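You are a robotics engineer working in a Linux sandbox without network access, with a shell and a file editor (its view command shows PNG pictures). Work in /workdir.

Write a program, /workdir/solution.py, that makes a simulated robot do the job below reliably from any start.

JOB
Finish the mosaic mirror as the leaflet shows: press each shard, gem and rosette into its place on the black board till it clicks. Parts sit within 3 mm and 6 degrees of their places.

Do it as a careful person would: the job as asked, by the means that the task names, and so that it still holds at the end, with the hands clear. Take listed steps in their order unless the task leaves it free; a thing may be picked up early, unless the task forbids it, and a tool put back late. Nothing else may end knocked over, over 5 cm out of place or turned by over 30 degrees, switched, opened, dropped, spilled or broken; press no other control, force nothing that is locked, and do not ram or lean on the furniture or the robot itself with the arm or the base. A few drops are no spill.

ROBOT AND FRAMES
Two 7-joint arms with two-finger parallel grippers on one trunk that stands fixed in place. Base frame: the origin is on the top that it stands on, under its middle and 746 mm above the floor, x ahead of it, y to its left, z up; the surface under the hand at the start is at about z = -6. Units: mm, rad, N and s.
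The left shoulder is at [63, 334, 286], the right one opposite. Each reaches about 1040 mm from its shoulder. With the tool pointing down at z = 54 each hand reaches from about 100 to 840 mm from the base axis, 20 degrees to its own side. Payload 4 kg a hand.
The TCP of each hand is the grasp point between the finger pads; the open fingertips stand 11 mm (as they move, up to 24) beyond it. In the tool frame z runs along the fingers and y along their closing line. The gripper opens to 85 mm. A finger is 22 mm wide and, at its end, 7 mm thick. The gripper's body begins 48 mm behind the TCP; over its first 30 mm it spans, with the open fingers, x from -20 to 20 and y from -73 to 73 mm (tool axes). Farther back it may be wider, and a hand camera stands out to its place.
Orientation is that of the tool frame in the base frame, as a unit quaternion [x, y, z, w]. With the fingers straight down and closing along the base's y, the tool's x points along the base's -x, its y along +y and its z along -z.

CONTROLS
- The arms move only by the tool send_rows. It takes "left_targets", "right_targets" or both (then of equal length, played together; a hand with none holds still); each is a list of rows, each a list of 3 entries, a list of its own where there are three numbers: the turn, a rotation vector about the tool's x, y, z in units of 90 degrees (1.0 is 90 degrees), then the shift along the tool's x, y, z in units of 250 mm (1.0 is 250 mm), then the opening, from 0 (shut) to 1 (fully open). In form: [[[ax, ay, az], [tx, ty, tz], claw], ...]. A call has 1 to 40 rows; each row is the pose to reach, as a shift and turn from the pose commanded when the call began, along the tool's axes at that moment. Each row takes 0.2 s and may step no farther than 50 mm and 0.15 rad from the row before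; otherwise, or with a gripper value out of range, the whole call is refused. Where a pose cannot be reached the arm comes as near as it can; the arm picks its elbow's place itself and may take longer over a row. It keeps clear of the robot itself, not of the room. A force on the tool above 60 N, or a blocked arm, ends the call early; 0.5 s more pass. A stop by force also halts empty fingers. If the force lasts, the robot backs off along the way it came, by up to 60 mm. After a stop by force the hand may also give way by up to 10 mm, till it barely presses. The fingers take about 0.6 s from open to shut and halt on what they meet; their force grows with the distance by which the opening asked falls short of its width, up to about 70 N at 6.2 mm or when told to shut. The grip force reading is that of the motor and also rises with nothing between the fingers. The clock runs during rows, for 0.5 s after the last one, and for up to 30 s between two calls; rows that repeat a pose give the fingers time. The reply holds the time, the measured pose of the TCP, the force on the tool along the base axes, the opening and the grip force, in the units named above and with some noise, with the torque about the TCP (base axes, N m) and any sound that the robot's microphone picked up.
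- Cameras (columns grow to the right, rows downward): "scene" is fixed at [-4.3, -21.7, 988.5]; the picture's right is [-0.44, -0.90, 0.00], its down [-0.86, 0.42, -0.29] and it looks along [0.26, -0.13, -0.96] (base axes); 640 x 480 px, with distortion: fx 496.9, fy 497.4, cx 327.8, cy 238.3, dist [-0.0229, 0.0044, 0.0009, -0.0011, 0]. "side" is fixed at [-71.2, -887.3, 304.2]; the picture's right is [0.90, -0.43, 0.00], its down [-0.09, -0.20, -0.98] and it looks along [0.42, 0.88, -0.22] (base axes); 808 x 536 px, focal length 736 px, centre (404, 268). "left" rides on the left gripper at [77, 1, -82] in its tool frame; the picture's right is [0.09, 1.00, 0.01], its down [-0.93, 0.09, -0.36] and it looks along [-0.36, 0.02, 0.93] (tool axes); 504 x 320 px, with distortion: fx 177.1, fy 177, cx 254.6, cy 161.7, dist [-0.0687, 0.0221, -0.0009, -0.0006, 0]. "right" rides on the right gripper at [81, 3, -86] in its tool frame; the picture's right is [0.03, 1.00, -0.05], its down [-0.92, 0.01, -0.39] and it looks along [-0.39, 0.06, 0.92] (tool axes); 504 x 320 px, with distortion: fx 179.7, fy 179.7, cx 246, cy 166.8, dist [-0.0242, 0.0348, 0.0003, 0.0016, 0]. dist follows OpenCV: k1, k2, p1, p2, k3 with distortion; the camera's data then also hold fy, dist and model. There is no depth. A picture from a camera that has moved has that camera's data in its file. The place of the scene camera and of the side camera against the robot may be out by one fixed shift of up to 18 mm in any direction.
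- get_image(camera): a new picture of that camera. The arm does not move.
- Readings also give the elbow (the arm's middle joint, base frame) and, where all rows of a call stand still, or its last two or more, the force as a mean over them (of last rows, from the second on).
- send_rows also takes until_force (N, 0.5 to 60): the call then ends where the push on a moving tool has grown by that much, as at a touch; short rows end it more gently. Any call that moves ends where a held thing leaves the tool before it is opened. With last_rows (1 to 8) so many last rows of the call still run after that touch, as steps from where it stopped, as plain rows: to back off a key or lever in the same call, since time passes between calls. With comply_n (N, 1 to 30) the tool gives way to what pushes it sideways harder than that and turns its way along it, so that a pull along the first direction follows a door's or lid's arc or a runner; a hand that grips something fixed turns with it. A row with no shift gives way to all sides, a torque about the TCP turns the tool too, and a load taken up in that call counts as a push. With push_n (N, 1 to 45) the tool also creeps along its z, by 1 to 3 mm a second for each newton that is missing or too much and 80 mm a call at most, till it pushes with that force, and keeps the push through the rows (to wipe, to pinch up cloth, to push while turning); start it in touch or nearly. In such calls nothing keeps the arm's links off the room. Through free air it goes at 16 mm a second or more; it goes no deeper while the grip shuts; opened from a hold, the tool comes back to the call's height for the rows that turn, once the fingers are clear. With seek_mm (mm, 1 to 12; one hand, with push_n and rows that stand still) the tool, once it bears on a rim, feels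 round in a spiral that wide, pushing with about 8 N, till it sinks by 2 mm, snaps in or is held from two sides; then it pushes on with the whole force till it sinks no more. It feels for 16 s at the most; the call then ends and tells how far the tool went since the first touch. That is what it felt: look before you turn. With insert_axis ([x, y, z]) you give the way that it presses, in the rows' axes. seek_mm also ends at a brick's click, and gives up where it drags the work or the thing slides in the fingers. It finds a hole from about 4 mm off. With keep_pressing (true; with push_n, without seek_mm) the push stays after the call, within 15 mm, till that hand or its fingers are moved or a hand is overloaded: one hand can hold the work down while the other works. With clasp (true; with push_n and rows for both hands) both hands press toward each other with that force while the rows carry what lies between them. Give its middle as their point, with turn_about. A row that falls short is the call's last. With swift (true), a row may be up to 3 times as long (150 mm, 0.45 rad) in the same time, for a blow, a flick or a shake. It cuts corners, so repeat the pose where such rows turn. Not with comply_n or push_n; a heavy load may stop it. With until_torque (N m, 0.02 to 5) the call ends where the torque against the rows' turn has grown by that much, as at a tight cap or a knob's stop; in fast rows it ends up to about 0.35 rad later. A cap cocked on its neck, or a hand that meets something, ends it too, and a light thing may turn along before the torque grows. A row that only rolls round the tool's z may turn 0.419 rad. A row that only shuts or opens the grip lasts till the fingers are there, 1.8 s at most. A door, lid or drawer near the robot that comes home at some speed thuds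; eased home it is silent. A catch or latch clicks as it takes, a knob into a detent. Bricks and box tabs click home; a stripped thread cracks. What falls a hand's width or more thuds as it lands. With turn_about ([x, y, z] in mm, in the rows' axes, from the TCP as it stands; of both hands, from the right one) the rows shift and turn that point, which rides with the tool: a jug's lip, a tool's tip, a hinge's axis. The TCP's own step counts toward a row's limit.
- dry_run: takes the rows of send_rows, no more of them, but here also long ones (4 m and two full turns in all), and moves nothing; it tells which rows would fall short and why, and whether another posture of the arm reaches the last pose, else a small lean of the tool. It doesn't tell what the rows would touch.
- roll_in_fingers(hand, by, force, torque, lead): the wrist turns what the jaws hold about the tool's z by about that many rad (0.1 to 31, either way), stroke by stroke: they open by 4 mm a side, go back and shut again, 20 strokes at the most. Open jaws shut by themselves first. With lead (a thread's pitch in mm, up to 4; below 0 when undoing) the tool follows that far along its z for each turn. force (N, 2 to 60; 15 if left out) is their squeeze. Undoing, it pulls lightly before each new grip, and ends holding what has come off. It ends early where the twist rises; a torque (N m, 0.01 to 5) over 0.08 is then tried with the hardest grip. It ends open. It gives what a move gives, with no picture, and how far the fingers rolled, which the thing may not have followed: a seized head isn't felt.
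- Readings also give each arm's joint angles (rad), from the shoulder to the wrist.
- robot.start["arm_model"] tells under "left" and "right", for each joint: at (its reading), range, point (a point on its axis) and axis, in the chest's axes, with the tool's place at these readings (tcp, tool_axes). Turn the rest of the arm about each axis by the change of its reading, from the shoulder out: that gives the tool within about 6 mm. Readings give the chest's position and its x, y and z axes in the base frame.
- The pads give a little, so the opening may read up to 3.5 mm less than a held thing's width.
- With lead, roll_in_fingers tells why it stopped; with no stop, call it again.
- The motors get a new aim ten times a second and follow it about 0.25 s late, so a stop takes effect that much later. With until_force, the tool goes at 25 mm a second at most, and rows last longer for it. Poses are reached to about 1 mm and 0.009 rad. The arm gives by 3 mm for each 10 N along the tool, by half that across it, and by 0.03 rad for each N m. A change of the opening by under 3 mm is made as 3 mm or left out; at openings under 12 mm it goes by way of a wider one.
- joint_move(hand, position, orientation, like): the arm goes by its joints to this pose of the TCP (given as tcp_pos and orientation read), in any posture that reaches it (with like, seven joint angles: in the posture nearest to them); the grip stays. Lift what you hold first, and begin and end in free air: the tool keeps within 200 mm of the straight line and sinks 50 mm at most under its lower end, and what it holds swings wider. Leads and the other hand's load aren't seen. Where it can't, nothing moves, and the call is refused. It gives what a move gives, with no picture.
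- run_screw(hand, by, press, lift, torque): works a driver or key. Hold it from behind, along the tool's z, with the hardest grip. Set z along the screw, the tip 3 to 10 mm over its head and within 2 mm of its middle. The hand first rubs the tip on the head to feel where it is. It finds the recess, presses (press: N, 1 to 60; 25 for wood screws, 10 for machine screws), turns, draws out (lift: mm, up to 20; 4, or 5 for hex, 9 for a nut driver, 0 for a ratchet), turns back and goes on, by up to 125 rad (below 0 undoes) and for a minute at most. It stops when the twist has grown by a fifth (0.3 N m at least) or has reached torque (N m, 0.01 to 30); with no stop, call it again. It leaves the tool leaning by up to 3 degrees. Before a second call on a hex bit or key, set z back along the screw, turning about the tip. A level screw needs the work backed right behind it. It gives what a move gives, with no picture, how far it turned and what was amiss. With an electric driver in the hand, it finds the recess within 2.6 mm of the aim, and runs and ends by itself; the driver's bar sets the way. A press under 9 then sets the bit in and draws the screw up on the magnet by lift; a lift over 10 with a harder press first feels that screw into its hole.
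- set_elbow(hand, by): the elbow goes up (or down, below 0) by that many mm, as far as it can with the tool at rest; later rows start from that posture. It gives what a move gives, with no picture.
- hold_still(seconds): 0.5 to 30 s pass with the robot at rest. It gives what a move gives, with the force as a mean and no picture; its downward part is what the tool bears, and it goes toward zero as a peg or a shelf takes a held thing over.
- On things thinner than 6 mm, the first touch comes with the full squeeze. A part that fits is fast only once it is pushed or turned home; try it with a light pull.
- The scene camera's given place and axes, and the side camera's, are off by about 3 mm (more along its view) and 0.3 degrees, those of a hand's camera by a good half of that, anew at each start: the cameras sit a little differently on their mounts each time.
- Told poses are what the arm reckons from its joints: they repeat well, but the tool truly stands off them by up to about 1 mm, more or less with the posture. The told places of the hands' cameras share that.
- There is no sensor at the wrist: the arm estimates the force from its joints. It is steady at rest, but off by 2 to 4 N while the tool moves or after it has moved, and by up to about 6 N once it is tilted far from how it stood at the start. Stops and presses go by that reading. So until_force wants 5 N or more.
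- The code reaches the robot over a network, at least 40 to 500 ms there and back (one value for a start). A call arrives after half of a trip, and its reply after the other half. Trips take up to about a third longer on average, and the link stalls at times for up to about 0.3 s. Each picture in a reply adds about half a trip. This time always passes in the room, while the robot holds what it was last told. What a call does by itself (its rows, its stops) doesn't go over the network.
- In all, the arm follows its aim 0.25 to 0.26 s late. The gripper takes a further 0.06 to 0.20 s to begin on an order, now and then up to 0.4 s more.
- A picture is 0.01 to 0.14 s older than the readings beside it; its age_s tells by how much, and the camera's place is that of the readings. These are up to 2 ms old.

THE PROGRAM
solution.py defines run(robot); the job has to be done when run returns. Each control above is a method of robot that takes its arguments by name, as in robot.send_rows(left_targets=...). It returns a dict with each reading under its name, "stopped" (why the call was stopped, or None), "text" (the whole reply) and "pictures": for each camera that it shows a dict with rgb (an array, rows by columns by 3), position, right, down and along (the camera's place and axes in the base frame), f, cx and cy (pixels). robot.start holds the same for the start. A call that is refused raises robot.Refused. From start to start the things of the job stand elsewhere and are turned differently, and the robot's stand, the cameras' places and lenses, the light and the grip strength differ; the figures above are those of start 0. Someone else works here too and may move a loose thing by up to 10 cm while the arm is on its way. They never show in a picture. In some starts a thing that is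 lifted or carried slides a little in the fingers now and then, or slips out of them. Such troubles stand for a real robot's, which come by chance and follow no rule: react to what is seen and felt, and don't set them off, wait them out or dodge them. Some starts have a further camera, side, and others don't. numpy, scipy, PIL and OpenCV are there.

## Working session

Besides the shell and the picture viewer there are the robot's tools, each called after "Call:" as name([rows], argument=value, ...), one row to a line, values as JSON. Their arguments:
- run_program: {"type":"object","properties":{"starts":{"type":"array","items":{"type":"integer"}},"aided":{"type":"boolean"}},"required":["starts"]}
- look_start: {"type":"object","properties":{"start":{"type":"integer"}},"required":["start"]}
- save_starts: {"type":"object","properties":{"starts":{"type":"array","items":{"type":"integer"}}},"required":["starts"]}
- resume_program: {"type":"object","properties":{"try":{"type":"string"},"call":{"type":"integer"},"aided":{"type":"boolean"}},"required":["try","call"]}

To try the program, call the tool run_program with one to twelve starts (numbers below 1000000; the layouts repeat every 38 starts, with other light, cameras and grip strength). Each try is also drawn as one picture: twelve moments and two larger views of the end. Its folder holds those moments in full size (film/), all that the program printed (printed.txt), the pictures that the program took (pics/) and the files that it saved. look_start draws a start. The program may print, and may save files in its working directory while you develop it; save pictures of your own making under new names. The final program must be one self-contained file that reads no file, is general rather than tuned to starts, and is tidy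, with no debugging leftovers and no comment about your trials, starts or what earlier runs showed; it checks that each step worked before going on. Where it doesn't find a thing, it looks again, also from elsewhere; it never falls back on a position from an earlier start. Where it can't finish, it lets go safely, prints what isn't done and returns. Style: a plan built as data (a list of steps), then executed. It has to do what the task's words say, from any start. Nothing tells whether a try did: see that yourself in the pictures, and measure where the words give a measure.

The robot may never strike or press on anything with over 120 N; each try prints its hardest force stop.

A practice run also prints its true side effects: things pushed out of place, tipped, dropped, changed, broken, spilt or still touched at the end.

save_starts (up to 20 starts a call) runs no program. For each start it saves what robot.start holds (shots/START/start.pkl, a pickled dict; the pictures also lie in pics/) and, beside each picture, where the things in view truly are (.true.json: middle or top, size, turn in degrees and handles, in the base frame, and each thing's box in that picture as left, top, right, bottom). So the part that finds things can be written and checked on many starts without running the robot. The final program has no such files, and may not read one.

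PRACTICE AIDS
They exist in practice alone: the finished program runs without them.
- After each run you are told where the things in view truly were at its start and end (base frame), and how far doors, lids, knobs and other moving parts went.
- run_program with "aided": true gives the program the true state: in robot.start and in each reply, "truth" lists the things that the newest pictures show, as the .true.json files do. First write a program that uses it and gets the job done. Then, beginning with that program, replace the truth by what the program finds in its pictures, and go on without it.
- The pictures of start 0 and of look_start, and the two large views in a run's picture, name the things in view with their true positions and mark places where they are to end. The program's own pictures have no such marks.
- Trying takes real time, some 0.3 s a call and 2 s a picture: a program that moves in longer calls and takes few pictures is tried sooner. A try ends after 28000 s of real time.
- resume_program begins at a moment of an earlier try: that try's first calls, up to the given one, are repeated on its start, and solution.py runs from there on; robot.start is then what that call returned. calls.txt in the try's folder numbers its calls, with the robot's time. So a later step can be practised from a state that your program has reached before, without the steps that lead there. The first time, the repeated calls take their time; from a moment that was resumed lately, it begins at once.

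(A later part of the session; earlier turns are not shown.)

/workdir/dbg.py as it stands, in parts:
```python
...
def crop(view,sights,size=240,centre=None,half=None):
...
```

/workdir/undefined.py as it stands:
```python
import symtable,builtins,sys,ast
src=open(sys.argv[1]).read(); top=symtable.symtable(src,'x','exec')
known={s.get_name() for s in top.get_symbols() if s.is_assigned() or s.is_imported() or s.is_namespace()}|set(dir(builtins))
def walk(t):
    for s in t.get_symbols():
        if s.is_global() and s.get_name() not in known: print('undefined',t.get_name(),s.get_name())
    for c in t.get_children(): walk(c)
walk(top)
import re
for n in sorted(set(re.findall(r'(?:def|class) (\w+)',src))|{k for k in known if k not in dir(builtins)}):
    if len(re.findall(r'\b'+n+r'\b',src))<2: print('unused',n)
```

Call:
run_program(starts=[906157,735428,582923,779294,914957,708836,133010,162325,918828,959068,302035,963339])

```text
start 906157: the program ran to its end; ended at 763 s after 512 calls; force stops 0; side effects: none; picture: runs/032_start906157/film.png
truly, at the start (base frame, mm): black mirror board middle [337.0, -9.0, 0.0], turned -101.0 degrees; blue shard middle [410.0, 218.0, 10.0], turned 124.0 degrees; yellow shard middle [250.0, 227.0, 10.0], turned 12.0 degrees; pink shard middle [282.0, -312.0, 10.0], turned 170.0 degrees; teal shard middle [175.0, -321.0, 10.0], turned 84.0 degrees; orange shard middle [163.0, -220.0, 10.0], turned 22.0 degrees; purple shard middle [324.0, -222.0, 10.0], turned -5.0 degrees; green shard middle [429.0, 307.0, 10.0], turned 151.0 degrees; red shard middle [279.0, 411.0, 5.0], turned 95.0 degrees; white gem middle [505.0, 212.0, 10.0], turned -178.0 degrees; white gem middle [405.0, -322.0, 10.0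], turned 37.0 degrees; gold rosette middle [512.0, 315.0, 6.0], turned 15.0 degrees; gold rosette middle [411.0, -223.0, 6.0], turned -76.0 degrees; gold rosette middle [484.0, 165.0, 6.0], turned -54.0 degrees; gold rosette middle [382.0, -374.0, 6.0], turned -37.0 degrees; mirror leaflet middle [607.0, -99.0, 123.0], turned -99.0 degrees
truly, at the end (base frame, mm): black mirror board middle [337.0, -15.0, 0.0], turned -102.0 degrees; blue shard middle [367.0, -74.0, 13.0], turned -102.0 degrees; yellow shard middle [397.0, -27.0, 13.0], turned -102.0 degrees; pink shard middle [386.0, 33.0, 13.0], turned -103.0 degrees; teal shard middle [341.0, 58.0, 13.0], turned -103.0 degrees; orange shard middle [282.0, 55.0, 13.0], turned -102.0 degrees; purple shard middle [256.0, 6.0, 13.0], turned -102.0 degrees; green shard middle [259.0, -50.0, 13.0], turned -102.0 degrees; red shard middle [312.0, -84.0, 13.0], turned -102.0 degrees; white gem middle [352.0, 108.0, 13.0], turned -102.0 degrees; white gem middle [299.0, -134.0, 13.0], turned 78.0 degrees; gold rosette middle [278.0, 124.0, 8.0], turned 74.0 degrees; gold rosette middle [373.0, -150.0, 8.0], turned -73.0 degrees; gold rosette middle [426.0, 92.0, 8.0], turned -44.0 degrees; gold rosette middle [225.0, -117.0, 8.0], turned -15.0 degrees; purple t-shirt middle [362.0, -549.0, 30.0], its own corners (two of the hem, then the upper outer ends) [[382.0, -471.0, -4.0], [385.0, -549.0, -4.0], [262.0, -547.0, -5.0], [445.0, -503.0, -3.0]], the middle of its top edge [293.0, -630.0, -4.0], 17% lying open
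press in the red shard: the left arm did not get there: stopped in row 8 (left hand): the held thing left the tool; the commanded pose is now the measured one
press in rosette 4: the right arm did not get there: stopped in row 7 (right hand): the held thing left the tool; the commanded pose is now the measured one
The mosaic mirror is finished.

start 735428: the program ran to its end; ended at 816 s after 533 calls; force stops 0; side effects: none; picture: runs/032_start735428/film.png
truly, at the start (base frame, mm): black mirror board middle [342.0, 45.0, 5.0], turned -83.0 degrees; blue shard middle [497.0, -231.0, 15.0], turned -45.0 degrees; yellow shard middle [271.0, 237.0, 15.0], turned 99.0 degrees; pink shard middle [394.0, -292.0, 15.0], turned -43.0 degrees; teal shard middle [300.0, -312.0, 15.0], turned -26.0 degrees; orange shard middle [197.0, -237.0, 3.0], turned -61.0 degrees; purple shard middle [349.0, 277.0, 15.0], turned 11.0 degrees; green shard middle [281.0, 361.0, 15.0], turned -7.0 degrees; red shard middle [163.0, 340.0, 11.0], turned -30.0 degrees; white gem middle [435.0, 354.0, 15.0], turned 137.0 degrees; white gem middle [354.0, -165.0, 15.0], turned -103.0 degrees; gold rosette middle [407.0, 404.0, 11.0], turned -157.0 degrees; gold rosette middle [475.0, -140.0, 11.0], turned 92.0 degrees; gold rosette middle [426.0, 257.0, 11.0], turned 144.0 degrees; gold rosette middle [493.0, -287.0, 11.0], turned -141.0 degrees; mirror leaflet middle [613.0, 39.0, 128.0], turned -83.0 degrees
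truly, at the end (base frame, mm): black mirror board middle [342.0, 45.0, 5.0], turned -83.0 degrees; blue shard middle [389.0, 2.0, 17.0], turned -83.0 degrees; yellow shard middle [401.0, 54.0, 17.0], turned -83.0 degrees; pink shard middle [372.0, 105.0, 17.0], turned -83.0 degrees; teal shard middle [323.0, 113.0, 17.0], turned -82.0 degrees; orange shard middle [271.0, 92.0, 17.0], turned -83.0 degrees; purple shard middle [262.0, 39.0, 17.0], turned -83.0 degrees; green shard middle [283.0, -11.0, 17.0], turned -83.0 degrees; red shard middle [342.0, -25.0, 17.0], turned -82.0 degrees; white gem middle [317.0, 162.0, 17.0], turned 97.0 degrees; white gem middle [346.0, -74.0, 17.0], turned -83.0 degrees; gold rosette middle [245.0, 153.0, 13.0], turned -143.0 degrees; gold rosette middle [418.0, -65.0, 13.0], turned 94.0 degrees; gold rosette middle [389.0, 171.0, 13.0], turned 126.0 degrees; gold rosette middle [274.0, -83.0, 13.0], turned 159.0 degrees
press in the yellow shard: the right arm did not get there: stopped in row 13 (right hand): the held thing left the tool; the commanded pose is now the measured one
press in the green shard: the green part is not seen where it was
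The mosaic mirror is finished.

start 582923: the program ran to its end; ended at 674 s after 462 calls; force stops 0; side effects: none; picture: runs/032_start582923/film.png
truly, at the start (base frame, mm): black mirror board middle [347.0, -131.0, 9.0], turned -94.0 degrees; blue shard middle [374.0, -306.0, 21.0], turned 125.0 degrees; yellow shard middle [284.0, 213.0, 20.0], turned 18.0 degrees; pink shard middle [392.0, 185.0, 20.0], turned -55.0 degrees; teal shard middle [217.0, -454.0, 20.0], turned -91.0 degrees; orange shard middle [142.0, -428.0, 7.0], turned -50.0 degrees; purple shard middle [401.0, 53.0, 20.0], turned -170.0 degrees; green shard middle [366.0, -466.0, 20.0], turned 1.0 degrees; red shard middle [283.0, 80.0, 20.0], turned 78.0 degrees; white gem middle [489.0, 112.0, 20.0], turned -137.0 degrees; white gem middle [436.0, -435.0, 20.0], turned -115.0 degrees; gold rosette middle [487.0, 215.0, 15.0], turned 168.0 degrees; gold rosette middle [448.0, -334.0, 15.0], turned 49.0 degrees; gold rosette middle [476.0, 56.0, 15.0], turned 160.0 degrees; gold rosette middle [437.0, -493.0, 15.0], turned -35.0 degrees; first shard tray middle [375.0, 143.0, 5.0], turned -94.0 degrees
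truly, at the end (base frame, mm): black mirror board middle [346.0, -131.0, 9.0], turned -94.0 degrees; blue shard middle [386.0, -187.0, 22.0], turned -94.0 degrees; yellow shard middle [409.0, -133.0, 22.0], turned -94.0 degrees; pink shard middle [389.0, -74.0, 22.0], turned -95.0 degrees; teal shard middle [339.0, -55.0, 22.0], turned -94.0 degrees; orange shard middle [279.0, -66.0, 22.0], turned -94.0 degrees; purple shard middle [259.0, -120.0, 22.0], turned -94.0 degrees; green shard middle [271.0, -178.0, 22.0], turned -94.0 degrees; red shard middle [330.0, -205.0, 22.0], turned -94.0 degrees; white gem middle [343.0, -2.0, 22.0], turned -95.0 degrees; white gem middle [325.0, -258.0, 22.0], turned -94.0 degrees; gold rosette middle [265.0, 4.0, 17.0], turned -151.0 degrees; gold rosette middle [403.0, -264.0, 17.0], turned 91.0 degrees; gold rosette middle [422.0, -7.0, 17.0], turned 173.0 degrees; gold rosette middle [246.0, -252.0, 17.0], turned -97.0 degrees
press in the yellow shard: the yellow part is not seen where it was
The mosaic mirror is finished.

start 779294: the program ran to its end; ended at 772 s after 446 calls; force stops 0; side effects: none; picture: runs/032_start779294/film.png
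truly, at the start (base frame, mm): black mirror board middle [329.0, -63.0, 9.0], turned -99.0 degrees; blue shard middle [319.0, -297.0, 20.0], turned -20.0 degrees; yellow shard middle [207.0, 199.0, 15.0], turned -17.0 degrees; pink shard middle [291.0, -385.0, 20.0], turned -44.0 degrees; teal shard middle [184.0, -392.0, 20.0], turned 86.0 degrees; orange shard middle [182.0, -310.0, 20.0], turned -5.0 degrees; purple shard middle [502.0, 208.0, 20.0], turned 69.0 degrees; green shard middle [382.0, 280.0, 20.0], turned 99.0 degrees; red shard middle [252.0, 298.0, 20.0], turned -46.0 degrees; white gem middle [402.0, 172.0, 20.0], turned 22.0 degrees; white gem middle [401.0, -341.0, 20.0], turned -159.0 degrees; gold rosette middle [499.0, 266.0, 15.0], turned -77.0 degrees; gold rosette middle [410.0, -274.0, 15.0], turned -32.0 degrees; gold rosette middle [473.0, 113.0, 15.0], turned 133.0 degrees; gold rosette middle [386.0, -428.0, 15.0], turned -30.0 degrees; mirror leaflet middle [610.0, -99.0, 132.0], turned -97.0 degrees
truly, at the end (base frame, mm): black mirror board middle [330.0, -64.0, 9.0], turned -100.0 degrees; blue shard middle [364.0, -122.0, 22.0], turned -100.0 degrees; yellow shard middle [391.0, -72.0, 22.0], turned -99.0 degrees; pink shard middle [377.0, -13.0, 22.0], turned -99.0 degrees; teal shard middle [330.0, 11.0, 22.0], turned -99.0 degrees; orange shard middle [271.0, 5.0, 22.0], turned -99.0 degrees; purple shard middle [247.0, -46.0, 22.0], turned -99.0 degrees; green shard middle [253.0, -102.0, 22.0], turned -100.0 degrees; red shard middle [308.0, -135.0, 22.0], turned -99.0 degrees; white gem middle [339.0, 62.0, 22.0], turned 81.0 degrees; white gem middle [298.0, -185.0, 22.0], turned -99.0 degrees; gold rosette middle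 [264.0, 74.0, 17.0], turned -7.0 degrees; gold rosette middle [373.0, -198.0, 17.0], turned -7.0 degrees; gold rosette middle [415.0, 49.0, 17.0], turned 108.0 degrees; gold rosette middle [222.0, -173.0, 17.0], turned -36.0 degrees; purple t-shirt middle [371.0, -602.0, 39.0], its own corners (two of the hem, then the upper outer ends) [[388.0, -523.0, 5.0], [394.0, -601.0, 5.0], [271.0, -604.0, 4.0], [453.0, -554.0, 6.0]], the middle of its top edge [305.0, -684.0, 5.0], 17% lying open
The mosaic mirror is finished.

start 914957: the program ran to its end; ended at 871 s after 557 calls; force stops 0; side effects: none; picture: runs/032_start914957/film.png
truly, at the start (base frame, mm): black mirror board middle [317.0, -38.0, 3.0], turned 17.0 degrees; blue shard middle [362.0, -205.0, 14.0], turned -3.0 degrees; yellow shard middle [230.0, 103.0, 14.0], turned 28.0 degrees; pink shard middle [287.0, 277.0, 14.0], turned -132.0 degrees; teal shard middle [343.0, -389.0, 14.0], turned -144.0 degrees; orange shard middle [197.0, -347.0, 1.0], turned 21.0 degrees; purple shard middle [326.0, 131.0, 14.0], turned -69.0 degrees; green shard middle [447.0, -359.0, 14.0], turned -31.0 degrees; red shard middle [90.0, 236.0, 7.0], turned 82.0 degrees; white gem middle [396.0, 224.0, 14.0], turned -155.0 degrees; white gem middle [498.0, -297.0, 14.0], turned -144.0 degrees; gold rosette middle [372.0, 314.0, 9.0], turned 32.0 degrees; gold rosette middle [484.0, -218.0, 9.0], turned 174.0 degrees; gold rosette middle [403.0, 157.0, 9.0], turned -158.0 degrees; gold rosette middle [513.0, -375.0, 9.0], turned -157.0 degrees; blue shorts middle [360.0, 489.0, 30.0], its own corners (two of the hem, then the upper outer ends) [[362.0, 536.0, -2.0], [236.0, 503.0, -2.0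], [256.0, 401.0, 2.0], [407.0, 403.0, -1.0]], the middle of its top edge [290.0, 455.0, -2.0], 18% lying open
truly, at the end (base frame, mm): black mirror board middle [317.0, -38.0, 3.0], turned 17.0 degrees; blue shard middle [354.0, 20.0, 16.0], turned 17.0 degrees; yellow shard middle [296.0, 22.0, 16.0], turned 17.0 degrees; pink shard middle [248.0, -18.0, 16.0], turned 17.0 degrees; teal shard middle [248.0, -72.0, 16.0], turned 17.0 degrees; orange shard middle [281.0, -123.0, 16.0], turned 17.0 degrees; purple shard middle [338.0, -123.0, 16.0], turned 17.0 degrees; green shard middle [387.0, -91.0, 16.0], turned 17.0 degrees; red shard middle [392.0, -25.0, 16.0], turned 16.0 degrees; white gem middle [443.0, -11.0, 16.0], turned -163.0 degrees; white gem middle [197.0, -87.0, 16.0], turned 17.0 degrees; gold rosette middle [420.0, 64.0, 12.0], turned 122.0 degrees; gold rosette middle [220.0, -162.0, 12.0], turned 156.0 degrees; gold rosette middle [174.0, -12.0, 12.0], turned 137.0 degrees; gold rosette middle [466.0, -87.0, 12.0], turned 112.0 degrees; blue shorts middle [360.0, 489.0, 30.0], its own corners (two of the hem, then the upper outer ends) [[362.0, 536.0, -2.0], [236.0, 503.0, -2.0], [256.0, 401.0, 2.0], [407.0, 403.0, -1.0]], the middle of its top edge [290.0, 455.0, -2.0], 18% lying open
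press in the red shard: the right arm did not get there: stopped in row 15 (right hand): the held thing left the tool; the commanded pose is now the measured one
press in rosette 2: the left arm did not get there: stopped in row 9 (left hand): the held thing left the tool; the commanded pose is now the measured one
The mosaic mirror is finished.

start 708836: the program ran to its end; ended at 663 s after 415 calls; force stops 0; side effects: none; picture: runs/032_start708836/film.png
truly, at the start (base frame, mm): black mirror board middle [348.0, -89.0, -1.0], turned -86.0 degrees; blue shard middle [374.0, -263.0, 9.0], turned 177.0 degrees; yellow shard middle [154.0, 164.0, -2.0], turned 69.0 degrees; pink shard middle [381.0, -429.0, 9.0], turned 178.0 degrees; teal shard middle [283.0, -403.0, 9.0], turned 167.0 degrees; orange shard middle [214.0, -322.0, 4.0], turned 96.0 degrees; purple shard middle [476.0, -367.0, 9.0], turned -2.0 degrees; green shard middle [383.0, 215.0, 9.0], turned -11.0 degrees; red shard middle [175.0, 298.0, -2.0], turned 163.0 degrees; white gem middle [429.0, 173.0, 9.0], turned -49.0 degrees; white gem middle [320.0, 91.0, 9.0], turned 22.0 degrees; gold rosette middle [432.0, 264.0, 5.0], turned 176.0 degrees; gold rosette middle [468.0, -283.0, 5.0], turned 159.0 degrees; gold rosette middle [442.0, 118.0, 5.0], turned 117.0 degrees; gold rosette middle [477.0, -429.0, 5.0], turned 39.0 degrees; second shard tray middle [375.0, -362.0, -4.0], turned -86.0 degrees
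truly, at the end (base frame, mm): black mirror board middle [349.0, -89.0, -1.0], turned -87.0 degrees; blue shard middle [392.0, -134.0, 12.0], turned -86.0 degrees; yellow shard middle [407.0, -84.0, 12.0], turned -87.0 degrees; pink shard middle [381.0, -32.0, 12.0], turned -87.0 degrees; teal shard middle [334.0, -20.0, 12.0], turned -87.0 degrees; orange shard middle [281.0, -38.0, 12.0], turned -86.0 degrees; purple shard middle [269.0, -90.0, 12.0], turned -87.0 degrees; green shard middle [286.0, -140.0, 12.0], turned -87.0 degrees; red shard middle [344.0, -158.0, 12.0], turned -87.0 degrees; white gem middle [345.0, -207.0, 12.0], turned -87.0 degrees; white gem middle [331.0, 28.0, 12.0], turned 93.0 degrees; gold rosette middle [259.0, 24.0, 7.0], turned -154.0 degrees; gold rosette middle [416.0, -202.0, 7.0], turned -176.0 degrees; gold rosette middle [403.0, 32.0, 7.0], turned 90.0 degrees; gold rosette middle [273.0, -211.0, 7.0], turned 0.0 degrees
The mosaic mirror is finished.

start 133010: the program ran to its end; ended at 767 s after 486 calls; force stops 0; side effects: none; picture: runs/032_start133010/film.png
truly, at the start (base frame, mm): black mirror board middle [266.0, -55.0, 5.0], turned -93.0 degrees; blue shard middle [218.0, -410.0, 15.0], turned 86.0 degrees; yellow shard middle [209.0, 163.0, 11.0], turned 41.0 degrees; pink shard middle [388.0, 247.0, 15.0], turned -92.0 degrees; teal shard middle [332.0, -298.0, 15.0], turned -90.0 degrees; orange shard middle [198.0, -264.0, 15.0], turned 170.0 degrees; purple shard middle [356.0, 150.0, 15.0], turned -103.0 degrees; green shard middle [310.0, -405.0, 15.0], turned 112.0 degrees; red shard middle [222.0, 301.0, 12.0], turned -98.0 degrees; white gem middle [481.0, 198.0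, 15.0], turned 142.0 degrees; white gem middle [463.0, -343.0, 4.0], turned 106.0 degrees; gold rosette middle [460.0, 265.0, 11.0], turned -123.0 degrees; gold rosette middle [402.0, -282.0, 11.0], turned -104.0 degrees; gold rosette middle [447.0, 126.0, 11.0], turned -81.0 degrees; gold rosette middle [398.0, -422.0, 11.0], turned 32.0 degrees; mirror leaflet middle [613.0, -22.0, 129.0], turned -91.0 degrees
truly, at the end (base frame, mm): black mirror board middle [318.0, -80.0, 5.0], turned -92.0 degrees; blue shard middle [355.0, -128.0, 17.0], turned -92.0 degrees; yellow shard middle [374.0, -81.0, 17.0], turned -92.0 degrees; pink shard middle [354.0, -29.0, 17.0], turned -92.0 degrees; teal shard middle [310.0, -14.0, 17.0], turned -92.0 degrees; orange shard middle [258.0, -26.0, 17.0], turned -92.0 degrees; purple shard middle [242.0, -74.0, 17.0], turned -92.0 degrees; green shard middle [254.0, -124.0, 17.0], turned -92.0 degrees; red shard middle [307.0, -146.0, 17.0], turned -92.0 degrees; white gem middle [311.0, 32.0, 17.0], turned 88.0 degrees; white gem middle [304.0, -192.0, 17.0], turned 88.0 degrees; gold rosette middle [243.0, 35.0, 13.0], turned -121.0 degrees; gold rosette middle [372.0, -195.0, 13.0], turned -96.0 degrees; gold rosette middle [380.0, 30.0, 13.0], turned -97.0 degrees; gold rosette middle [235.0, -190.0, 13.0], turned -2.0 degrees
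find the board and the parts: the board is not where it seemed to be
The mosaic mirror is finished.

start 162325: the program ran to its end; ended at 602 s after 413 calls; force stops 0; side effects: none; picture: runs/032_start162325/film.png
truly, at the start (base frame, mm): black mirror board middle [369.0, -46.0, 0.0], turned -81.0 degrees; blue shard middle [502.0, -321.0, 10.0], turned -180.0 degrees; yellow shard middle [282.0, 281.0, 10.0], turned -113.0 degrees; pink shard middle [388.0, 255.0, 10.0], turned 125.0 degrees; teal shard middle [324.0, -370.0, 10.0], turned 117.0 degrees; orange shard middle [303.0, -273.0, 10.0], turned -134.0 degrees; purple shard middle [385.0, 151.0, 10.0], turned 53.0 degrees; green shard middle [374.0, -398.0, 10.0], turned -144.0 degrees; red shard middle [171.0, 285.0, -2.0], turned -14.0 degrees; white gem middle [491.0, 246.0, 10.0], turned 140.0 degrees; white gem middle [416.0, -219.0, 10.0], turned 113.0 degrees; gold rosette middle [449.0, 312.0, 6.0], turned 143.0 degrees; gold rosette middle [478.0, -248.0, 6.0], turned -12.0 degrees; gold rosette middle [459.0, 169.0, 6.0], turned -58.0 degrees; gold rosette middle [484.0, -391.0, 6.0], turned -66.0 degrees; mirror leaflet middle [643.0, -20.0, 124.0], turned -88.0 degrees
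truly, at the end (base frame, mm): black mirror board middle [370.0, -45.0, 0.0], turned -81.0 degrees; blue shard middle [416.0, -86.0, 12.0], turned -82.0 degrees; yellow shard middle [426.0, -35.0, 12.0], turned -81.0 degrees; pink shard middle [397.0, 13.0, 12.0], turned -81.0 degrees; teal shard middle [349.0, 20.0, 12.0], turned -81.0 degrees; orange shard middle [299.0, -2.0, 12.0], turned -81.0 degrees; purple shard middle [292.0, -54.0, 12.0], turned -81.0 degrees; green shard middle [314.0, -101.0, 12.0], turned -81.0 degrees; red shard middle [371.0, -114.0, 12.0], turned -82.0 degrees; white gem middle [342.0, 67.0, 12.0], turned 98.0 degrees; white gem middle [377.0, -161.0, 12.0], turned 99.0 degrees; gold rosette middle [272.0, 57.0, 8.0], turned 163.0 degrees; gold rosette middle [447.0, -151.0, 8.0], turned 10.0 degrees; gold rosette middle [412.0, 78.0, 8.0], turned -52.0 degrees; gold rosette middle [307.0, -172.0, 8.0], turned -116.0 degrees
The mosaic mirror is finished.

start 918828: the program ran to its end; ended at 711 s after 408 calls; force stops 0; side effects: none; picture: runs/032_start918828/film.png
truly, at the start (base frame, mm): black mirror board middle [321.0, -98.0, 3.0], turned -99.0 degrees; blue shard middle [456.0, 172.0, 14.0], turned -145.0 degrees; yellow shard middle [189.0, -298.0, 14.0], turned 79.0 degrees; pink shard middle [344.0, 223.0, 14.0], turned 177.0 degrees; teal shard middle [197.0, -393.0, 14.0], turned -148.0 degrees; orange shard middle [257.0, 167.0, 14.0], turned -96.0 degrees; purple shard middle [295.0, -292.0, 14.0], turned 143.0 degrees; green shard middle [261.0, -361.0, 14.0], turned 79.0 degrees; red shard middle [243.0, 331.0, 2.0], turned 74.0 degrees; white gem middle [396.0, 109.0, 14.0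], turned -177.0 degrees; white gem middle [410.0, -384.0, 14.0], turned -35.0 degrees; gold rosette middle [483.0, 231.0, 9.0], turned 155.0 degrees; gold rosette middle [393.0, -315.0, 9.0], turned -155.0 degrees; gold rosette middle [460.0, 82.0, 9.0], turned -168.0 degrees; gold rosette middle [372.0, -464.0, 9.0], turned 77.0 degrees; first shard tray middle [372.0, 172.0, 0.0], turned -99.0 degrees
truly, at the end (base frame, mm): black mirror board middle [321.0, -96.0, 3.0], turned -99.0 degrees; blue shard middle [354.0, -152.0, 16.0], turned -100.0 degrees; yellow shard middle [381.0, -104.0, 16.0], turned -99.0 degrees; pink shard middle [367.0, -46.0, 16.0], turned -99.0 degrees; teal shard middle [321.0, -24.0, 16.0], turned -99.0 degrees; orange shard middle [264.0, -30.0, 16.0], turned -99.0 degrees; purple shard middle [240.0, -79.0, 16.0], turned -99.0 degrees; green shard middle [247.0, -134.0, 16.0], turned -99.0 degrees; red shard middle [301.0, -165.0, 16.0], turned -99.0 degrees; white gem middle [329.0, 26.0, 16.0], turned -99.0 degrees; white gem middle [291.0, -214.0, 16.0], turned -99.0 degrees; gold rosette middle [256.0, 37.0, 11.0], turned 171.0 degrees; gold rosette middle [364.0, -226.0, 11.0], turned -126.0 degrees; gold rosette middle [403.0, 14.0, 11.0], turned 174.0 degrees; gold rosette middle [218.0, -202.0, 11.0], turned 39.0 degrees
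The mosaic mirror is finished.

start 959068: the program ran to its end; ended at 651 s after 441 calls; force stops 0; side effects: none; picture: runs/032_start959068/film.png
truly, at the start (base frame, mm): black mirror board middle [364.0, -77.0, 6.0], turned -82.0 degrees; blue shard middle [407.0, -261.0, 17.0], turned -29.0 degrees; yellow shard middle [287.0, -298.0, 17.0], turned 157.0 degrees; pink shard middle [418.0, -409.0, 17.0], turned 164.0 degrees; teal shard middle [342.0, -424.0, 17.0], turned 25.0 degrees; orange shard middle [253.0, 220.0, 17.0], turned 135.0 degrees; purple shard middle [351.0, 170.0, 17.0], turned 32.0 degrees; green shard middle [326.0, 245.0, 17.0], turned -51.0 degrees; red shard middle [286.0, 130.0, 17.0], turned 175.0 degrees; white gem middle [415.0, 191.0, 17.0], turned -148.0 degrees; white gem middle [527.0, -337.0, 17.0], turned -32.0 degrees; gold rosette middle [428.0, 290.0, 12.0], turned -109.0 degrees; gold rosette middle [506.0, -253.0, 12.0], turned 133.0 degrees; gold rosette middle [451.0, 132.0, 12.0], turned -129.0 degrees; gold rosette middle [529.0, -410.0, 12.0], turned 33.0 degrees; second shard tray middle [412.0, -347.0, 2.0], turned -82.0 degrees
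truly, at the end (base frame, mm): black mirror board middle [366.0, -78.0, 6.0], turned -82.0 degrees; blue shard middle [416.0, -124.0, 19.0], turned -83.0 degrees; yellow shard middle [428.0, -68.0, 19.0], turned -82.0 degrees; pink shard middle [396.0, -14.0, 19.0], turned -82.0 degrees; teal shard middle [344.0, -5.0, 19.0], turned -83.0 degrees; orange shard middle [288.0, -28.0, 19.0], turned -82.0 degrees; purple shard middle [279.0, -85.0, 19.0], turned -83.0 degrees; green shard middle [302.0, -139.0, 19.0], turned -82.0 degrees; red shard middle [366.0, -154.0, 19.0], turned -83.0 degrees; white gem middle [337.0, 48.0, 19.0], turned -82.0 degrees; white gem middle [371.0, -206.0, 19.0], turned -82.0 degrees; gold rosette middle [259.0, 37.0, 14.0], turned -92.0 degrees; gold rosette middle [449.0, -196.0, 14.0], turned 127.0 degrees; gold rosette middle [415.0, 58.0, 14.0], turned -145.0 degrees; gold rosette middle [293.0, -217.0, 14.0], turned -22.0 degrees; blue shorts middle [423.0, 461.0, 33.0], its own corners (two of the hem, then the upper outer ends) [[428.0, 508.0, 1.0], [300.0, 481.0, 1.0], [316.0, 377.0, 5.0], [466.0, 373.0, 2.0]], the middle of its top edge [352.0, 431.0, 1.0], 18% lying open
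The mosaic mirror is finished.

start 302035: the program ran to its end; ended at 713 s after 410 calls; force stops 0; side effects: none; picture: runs/032_start302035/film.png
truly, at the start (base frame, mm): black mirror board middle [351.0, -31.0, 2.0], turned -98.0 degrees; blue shard middle [517.0, 243.0, 13.0], turned 66.0 degrees; yellow shard middle [204.0, 239.0, 6.0], turned -18.0 degrees; pink shard middle [347.0, -353.0, 13.0], turned -64.0 degrees; teal shard middle [351.0, -232.0, 13.0], turned -72.0 degrees; orange shard middle [175.0, -238.0, 11.0], turned 131.0 degrees; purple shard middle [375.0, 145.0, 13.0], turned 91.0 degrees; green shard middle [391.0, 219.0, 13.0], turned 107.0 degrees; red shard middle [267.0, 370.0, 13.0], turned 24.0 degrees; white gem middle [252.0, -348.0, 13.0], turned -128.0 degrees; white gem middle [473.0, -339.0, 12.0], turned 80.0 degrees; gold rosette middle [513.0, 303.0, 9.0], turned -5.0 degrees; gold rosette middle [439.0, -240.0, 9.0], turned -81.0 degrees; gold rosette middle [492.0, 146.0, 9.0], turned 57.0 degrees; gold rosette middle [417.0, -397.0, 9.0], turned -52.0 degrees; purple t-shirt middle [403.0, -570.0, 32.0], its own corners (two of the hem, then the upper outer ends) [[418.0, -491.0, -2.0], [426.0, -569.0, -2.0], [303.0, -573.0, -3.0], [483.0, -520.0, -1.0]], the middle of its top edge [338.0, -653.0, -2.0], 17% lying open
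truly, at the end (base frame, mm): black mirror board middle [352.0, -32.0, 2.0], turned -98.0 degrees; blue shard middle [388.0, -90.0, 16.0], turned -98.0 degrees; yellow shard middle [415.0, -38.0, 16.0], turned -98.0 degrees; pink shard middle [398.0, 22.0, 16.0], turned -98.0 degrees; teal shard middle [350.0, 45.0, 16.0], turned -98.0 degrees; orange shard middle [289.0, 37.0, 16.0], turned -97.0 degrees; purple shard middle [266.0, -16.0, 16.0], turned -98.0 degrees; green shard middle [274.0, -73.0, 16.0], turned -98.0 degrees; red shard middle [331.0, -105.0, 16.0], turned -98.0 degrees; white gem middle [322.0, -157.0, 16.0], turned -98.0 degrees; white gem middle [357.0, 97.0, 16.0], turned 82.0 degrees; gold rosette middle [280.0, 108.0, 11.0], turned 55.0 degrees; gold rosette middle [400.0, -168.0, 11.0], turned -69.0 degrees; gold rosette middle [435.0, 86.0, 11.0], turned 53.0 degrees; gold rosette middle [245.0, -146.0, 11.0], turned -98.0 degrees; purple t-shirt middle [403.0, -570.0, 32.0], its own corners (two of the hem, then the upper outer ends) [[418.0, -491.0, -2.0], [426.0, -569.0, -2.0], [303.0, -573.0, -3.0], [483.0, -520.0, -1.0]], the middle of its top edge [338.0, -653.0, -2.0], 17% lying open
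The mosaic mirror is finished.

start 963339: the program ran to its end; ended at 591 s after 418 calls; force stops 0; side effects: none; picture: runs/032_start963339/film.png
truly, at the start (base frame, mm): black mirror board middle [354.0, 30.0, 8.0], turned -94.0 degrees; blue shard middle [324.0, -170.0, 18.0], turned -108.0 degrees; yellow shard middle [166.0, 279.0, 7.0], turned 47.0 degrees; pink shard middle [343.0, 338.0, 18.0], turned 159.0 degrees; teal shard middle [241.0, -302.0, 18.0], turned 39.0 degrees; orange shard middle [138.0, -231.0, 7.0], turned -131.0 degrees; purple shard middle [479.0, 285.0, 18.0], turned 67.0 degrees; green shard middle [309.0, -325.0, 18.0], turned -93.0 degrees; red shard middle [258.0, 399.0, 18.0], turned -174.0 degrees; white gem middle [376.0, 271.0, 18.0], turned 120.0 degrees; white gem middle [472.0, -252.0, 14.0], turned -69.0 degrees; gold rosette middle [450.0, 378.0, 14.0], turned 42.0 degrees; gold rosette middle [427.0, -178.0, 14.0], turned 92.0 degrees; gold rosette middle [451.0, 233.0, 14.0], turned -91.0 degrees; gold rosette middle [416.0, -322.0, 14.0], turned -61.0 degrees; blue shorts middle [485.0, 548.0, 37.0], its own corners (two of the hem, then the upper outer ends) [[498.0, 592.0, 5.0], [368.0, 590.0, 5.0], [364.0, 485.0, 9.0], [511.0, 453.0, 6.0]], the middle of its top edge [409.0, 531.0, 5.0], 18% lying open
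truly, at the end (base frame, mm): black mirror board middle [355.0, 31.0, 8.0], turned -94.0 degrees; blue shard middle [391.0, -19.0, 20.0], turned -94.0 degrees; yellow shard middle [412.0, 29.0, 20.0], turned -94.0 degrees; pink shard middle [394.0, 82.0, 20.0], turned -94.0 degrees; teal shard middle [349.0, 100.0, 20.0], turned -94.0 degrees; orange shard middle [295.0, 89.0, 20.0], turned -94.0 degrees; purple shard middle [276.0, 40.0, 20.0], turned -94.0 degrees; green shard middle [287.0, -12.0, 20.0], turned -94.0 degrees; red shard middle [341.0, -36.0, 20.0], turned -94.0 degrees; white gem middle [352.0, 148.0, 20.0], turned 86.0 degrees; white gem middle [336.0, -84.0, 20.0], turned 87.0 degrees; gold rosette middle [281.0, 153.0, 16.0], turned 116.0 degrees; gold rosette middle [407.0, -89.0, 16.0], turned 93.0 degrees; gold rosette middle [423.0, 143.0, 16.0], turned -129.0 degrees; gold rosette middle [265.0, -79.0, 16.0], turned -91.0 degrees; purple t-shirt middle [424.0, -501.0, 39.0], its own corners (two of the hem, then the upper outer ends) [[432.0, -421.0, 5.0], [447.0, -498.0, 5.0], [325.0, -513.0, 4.0], [500.0, -445.0, 6.0]], the middle of its top edge [367.0, -589.0, 5.0], 17% lying open
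The mosaic mirror is finished.
```

```bash
cd /workdir && ls -la solution.py && wc -l solution.py && python undefined.py solution.py; grep -n "DBG\|open(\|pickle\|imwrite\|np.save\|np.load\|truth" solution.py | head; ls runs | grep 032; ls runs/032_start906157
```

```text
-rw-r--r-- 1 agent agent 111915 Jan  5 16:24 solution.py
2160 solution.py
032_start133010
032_start162325
032_start302035
032_start582923
032_start708836
032_start735428
032_start779294
032_start906157
032_start914957
032_start918828
032_start959068
032_start963339
calls.txt
film
film.png
pics
printed.txt
solution.py
```

View /workdir/runs/032_start906157/film.png

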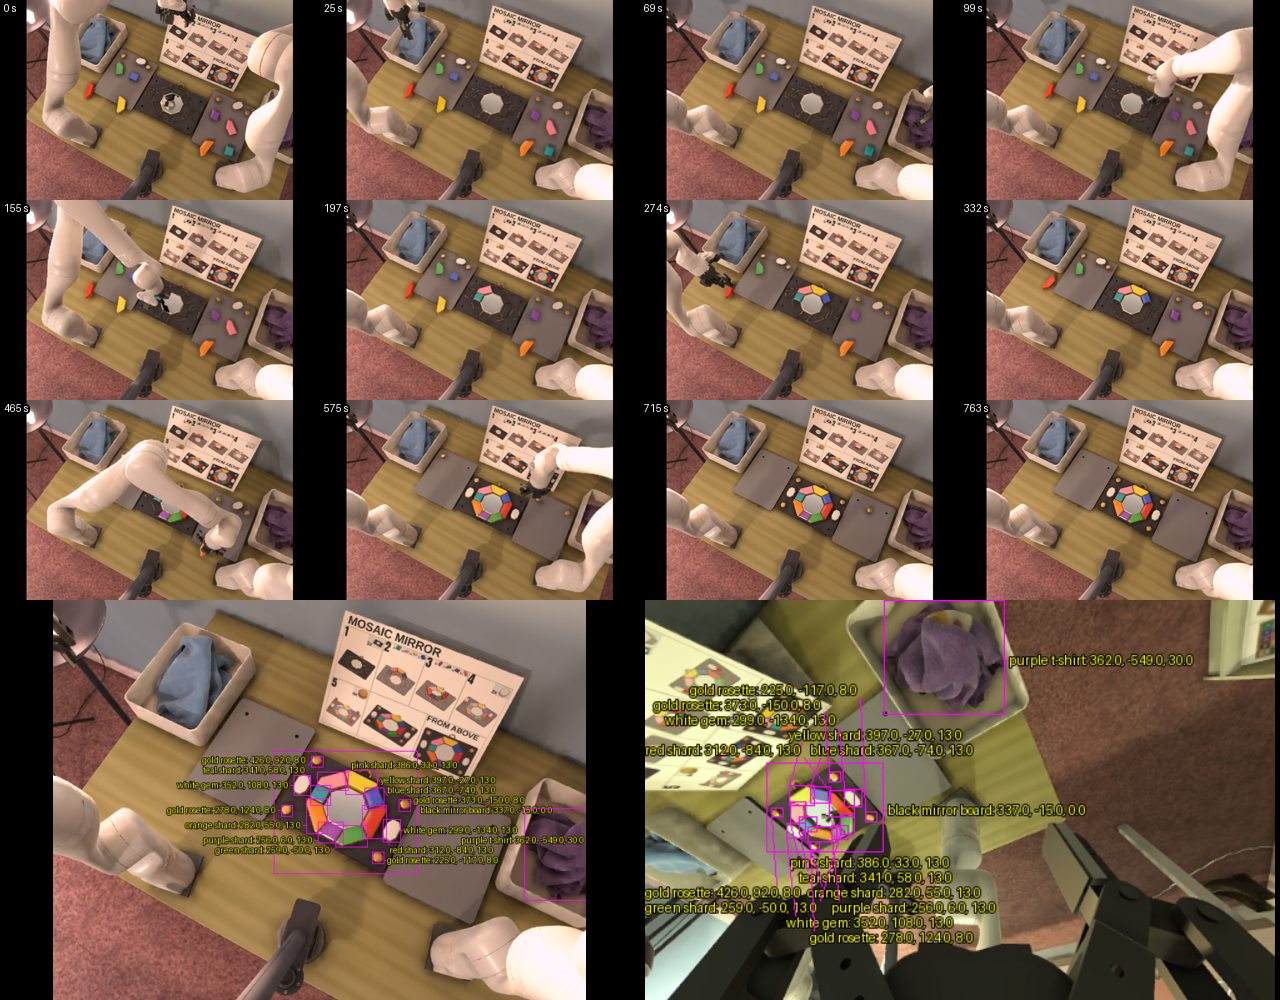

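```bash
cd /workdir && for d in runs/032_start*; do cmp -s solution.py $d/solution.py && s=same || s=DIFFERENT; echo "== $d $s"; cat $d/printed.txt | cut -c1-220 | tail -12; done; ls runs/032_start906157/film | head -30
```

```text
== runs/032_start133010 same
find the board and the parts: the board is not where it seemed to be
The mosaic mirror is finished.
== runs/032_start162325 same
The mosaic mirror is finished.
== runs/032_start302035 same
The mosaic mirror is finished.
== runs/032_start582923 same
press in the yellow shard: the yellow part is not seen where it was
The mosaic mirror is finished.
== runs/032_start708836 same
The mosaic mirror is finished.
== runs/032_start735428 same
press in the yellow shard: the right arm did not get there: stopped in row 13 (right hand): the held thing left the tool; the commanded pose is now the measured one
press in the green shard: the green part is not seen where it was
The mosaic mirror is finished.
== runs/032_start779294 same
The mosaic mirror is finished.
== runs/032_start906157 same
press in the red shard: the left arm did not get there: stopped in row 8 (left hand): the held thing left the tool; the commanded pose is now the measured one
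press in rosette 4: the right arm did not get there: stopped in row 7 (right hand): the held thing left the tool; the commanded pose is now the measured one
The mosaic mirror is finished.
== runs/032_start914957 same
press in the red shard: the right arm did not get there: stopped in row 15 (right hand): the held thing left the tool; the commanded pose is now the measured one
press in rosette 2: the left arm did not get there: stopped in row 9 (left hand): the held thing left the tool; the commanded pose is now the measured one
The mosaic mirror is finished.
== runs/032_start918828 same
The mosaic mirror is finished.
== runs/032_start959068 same
The mosaic mirror is finished.
== runs/032_start963339 same
The mosaic mirror is finished.
00_0s.png
01_25s.png
02_69s.png
03_99s.png
04_155s.png
05_197s.png
06_274s.png
07_332s.png
08_465s.png
09_575s.png
10_715s.png
11_763s.png
```

View /workdir/runs/032_start133010/film.png

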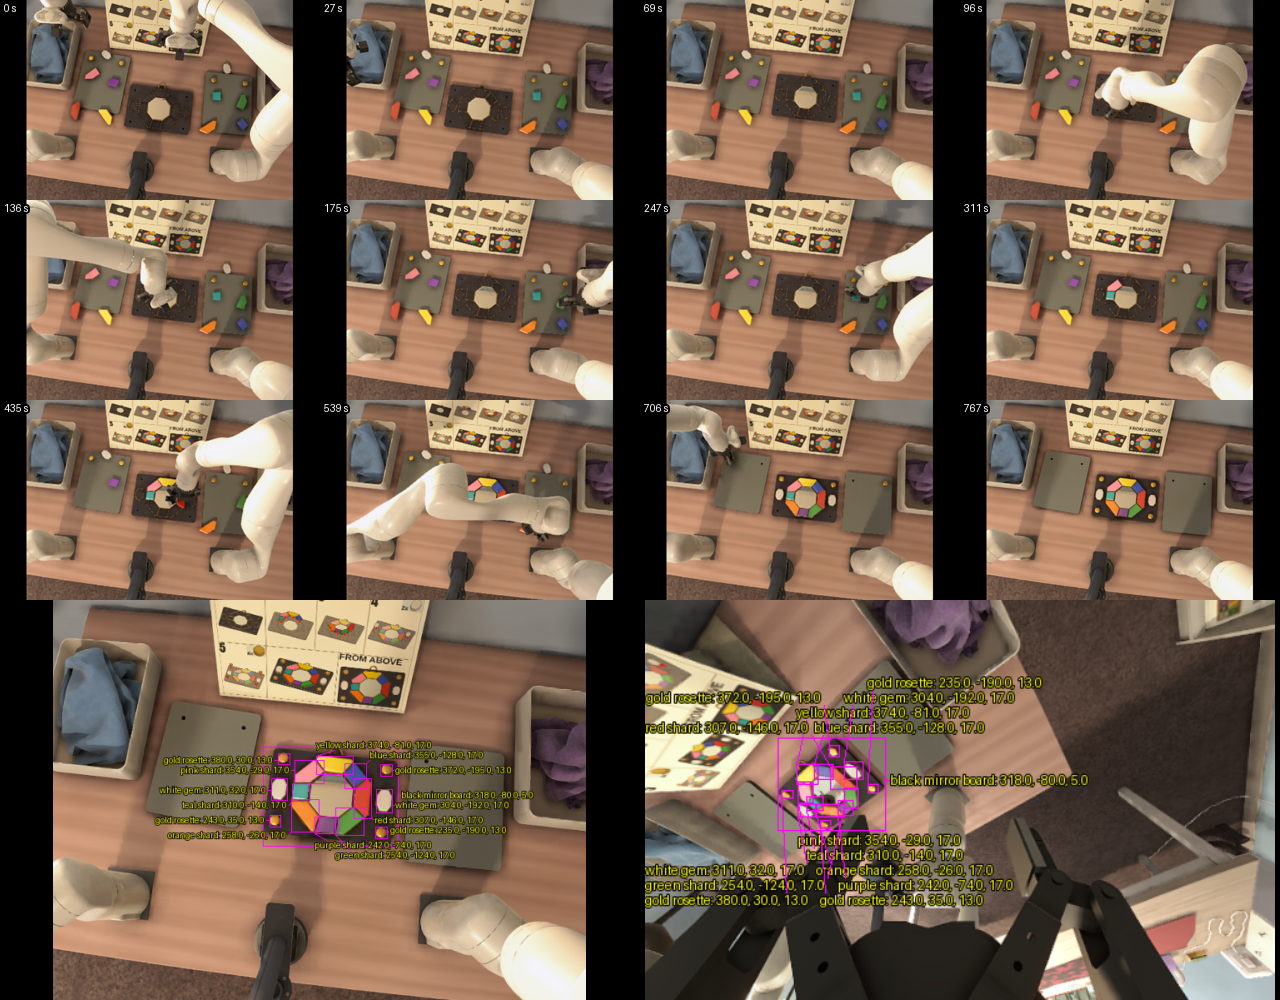

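```bash
cd /workdir && python - <<'E'
from PIL import Image
S=[162325,302035,582923,708836,735428,779294,914957,918828,959068,963339]
for k in range(0,10,4):
    grp=S[k:k+4]
    W,H=960,600
    sheet=Image.new('RGB',(2*W,H*((len(grp)+1)//2)))
    for i,s in enumerate(grp):
        im=Image.open(f'runs/032_start{s}/film.png').convert('RGB').crop((0,600,640,1000)).resize((W,H),Image.LANCZOS)
        sheet.paste(im,((i%2)*W,(i//2)*H))
    sheet.save(f'/tmp/ends_{k//4}.png'); print(grp)
E
grep -n "SEAT\|PLACES\|CELLS" solution.py | head -20
```

```text
[162325, 302035, 582923, 708836]
[735428, 779294, 914957, 918828]
[959068, 963339]
```

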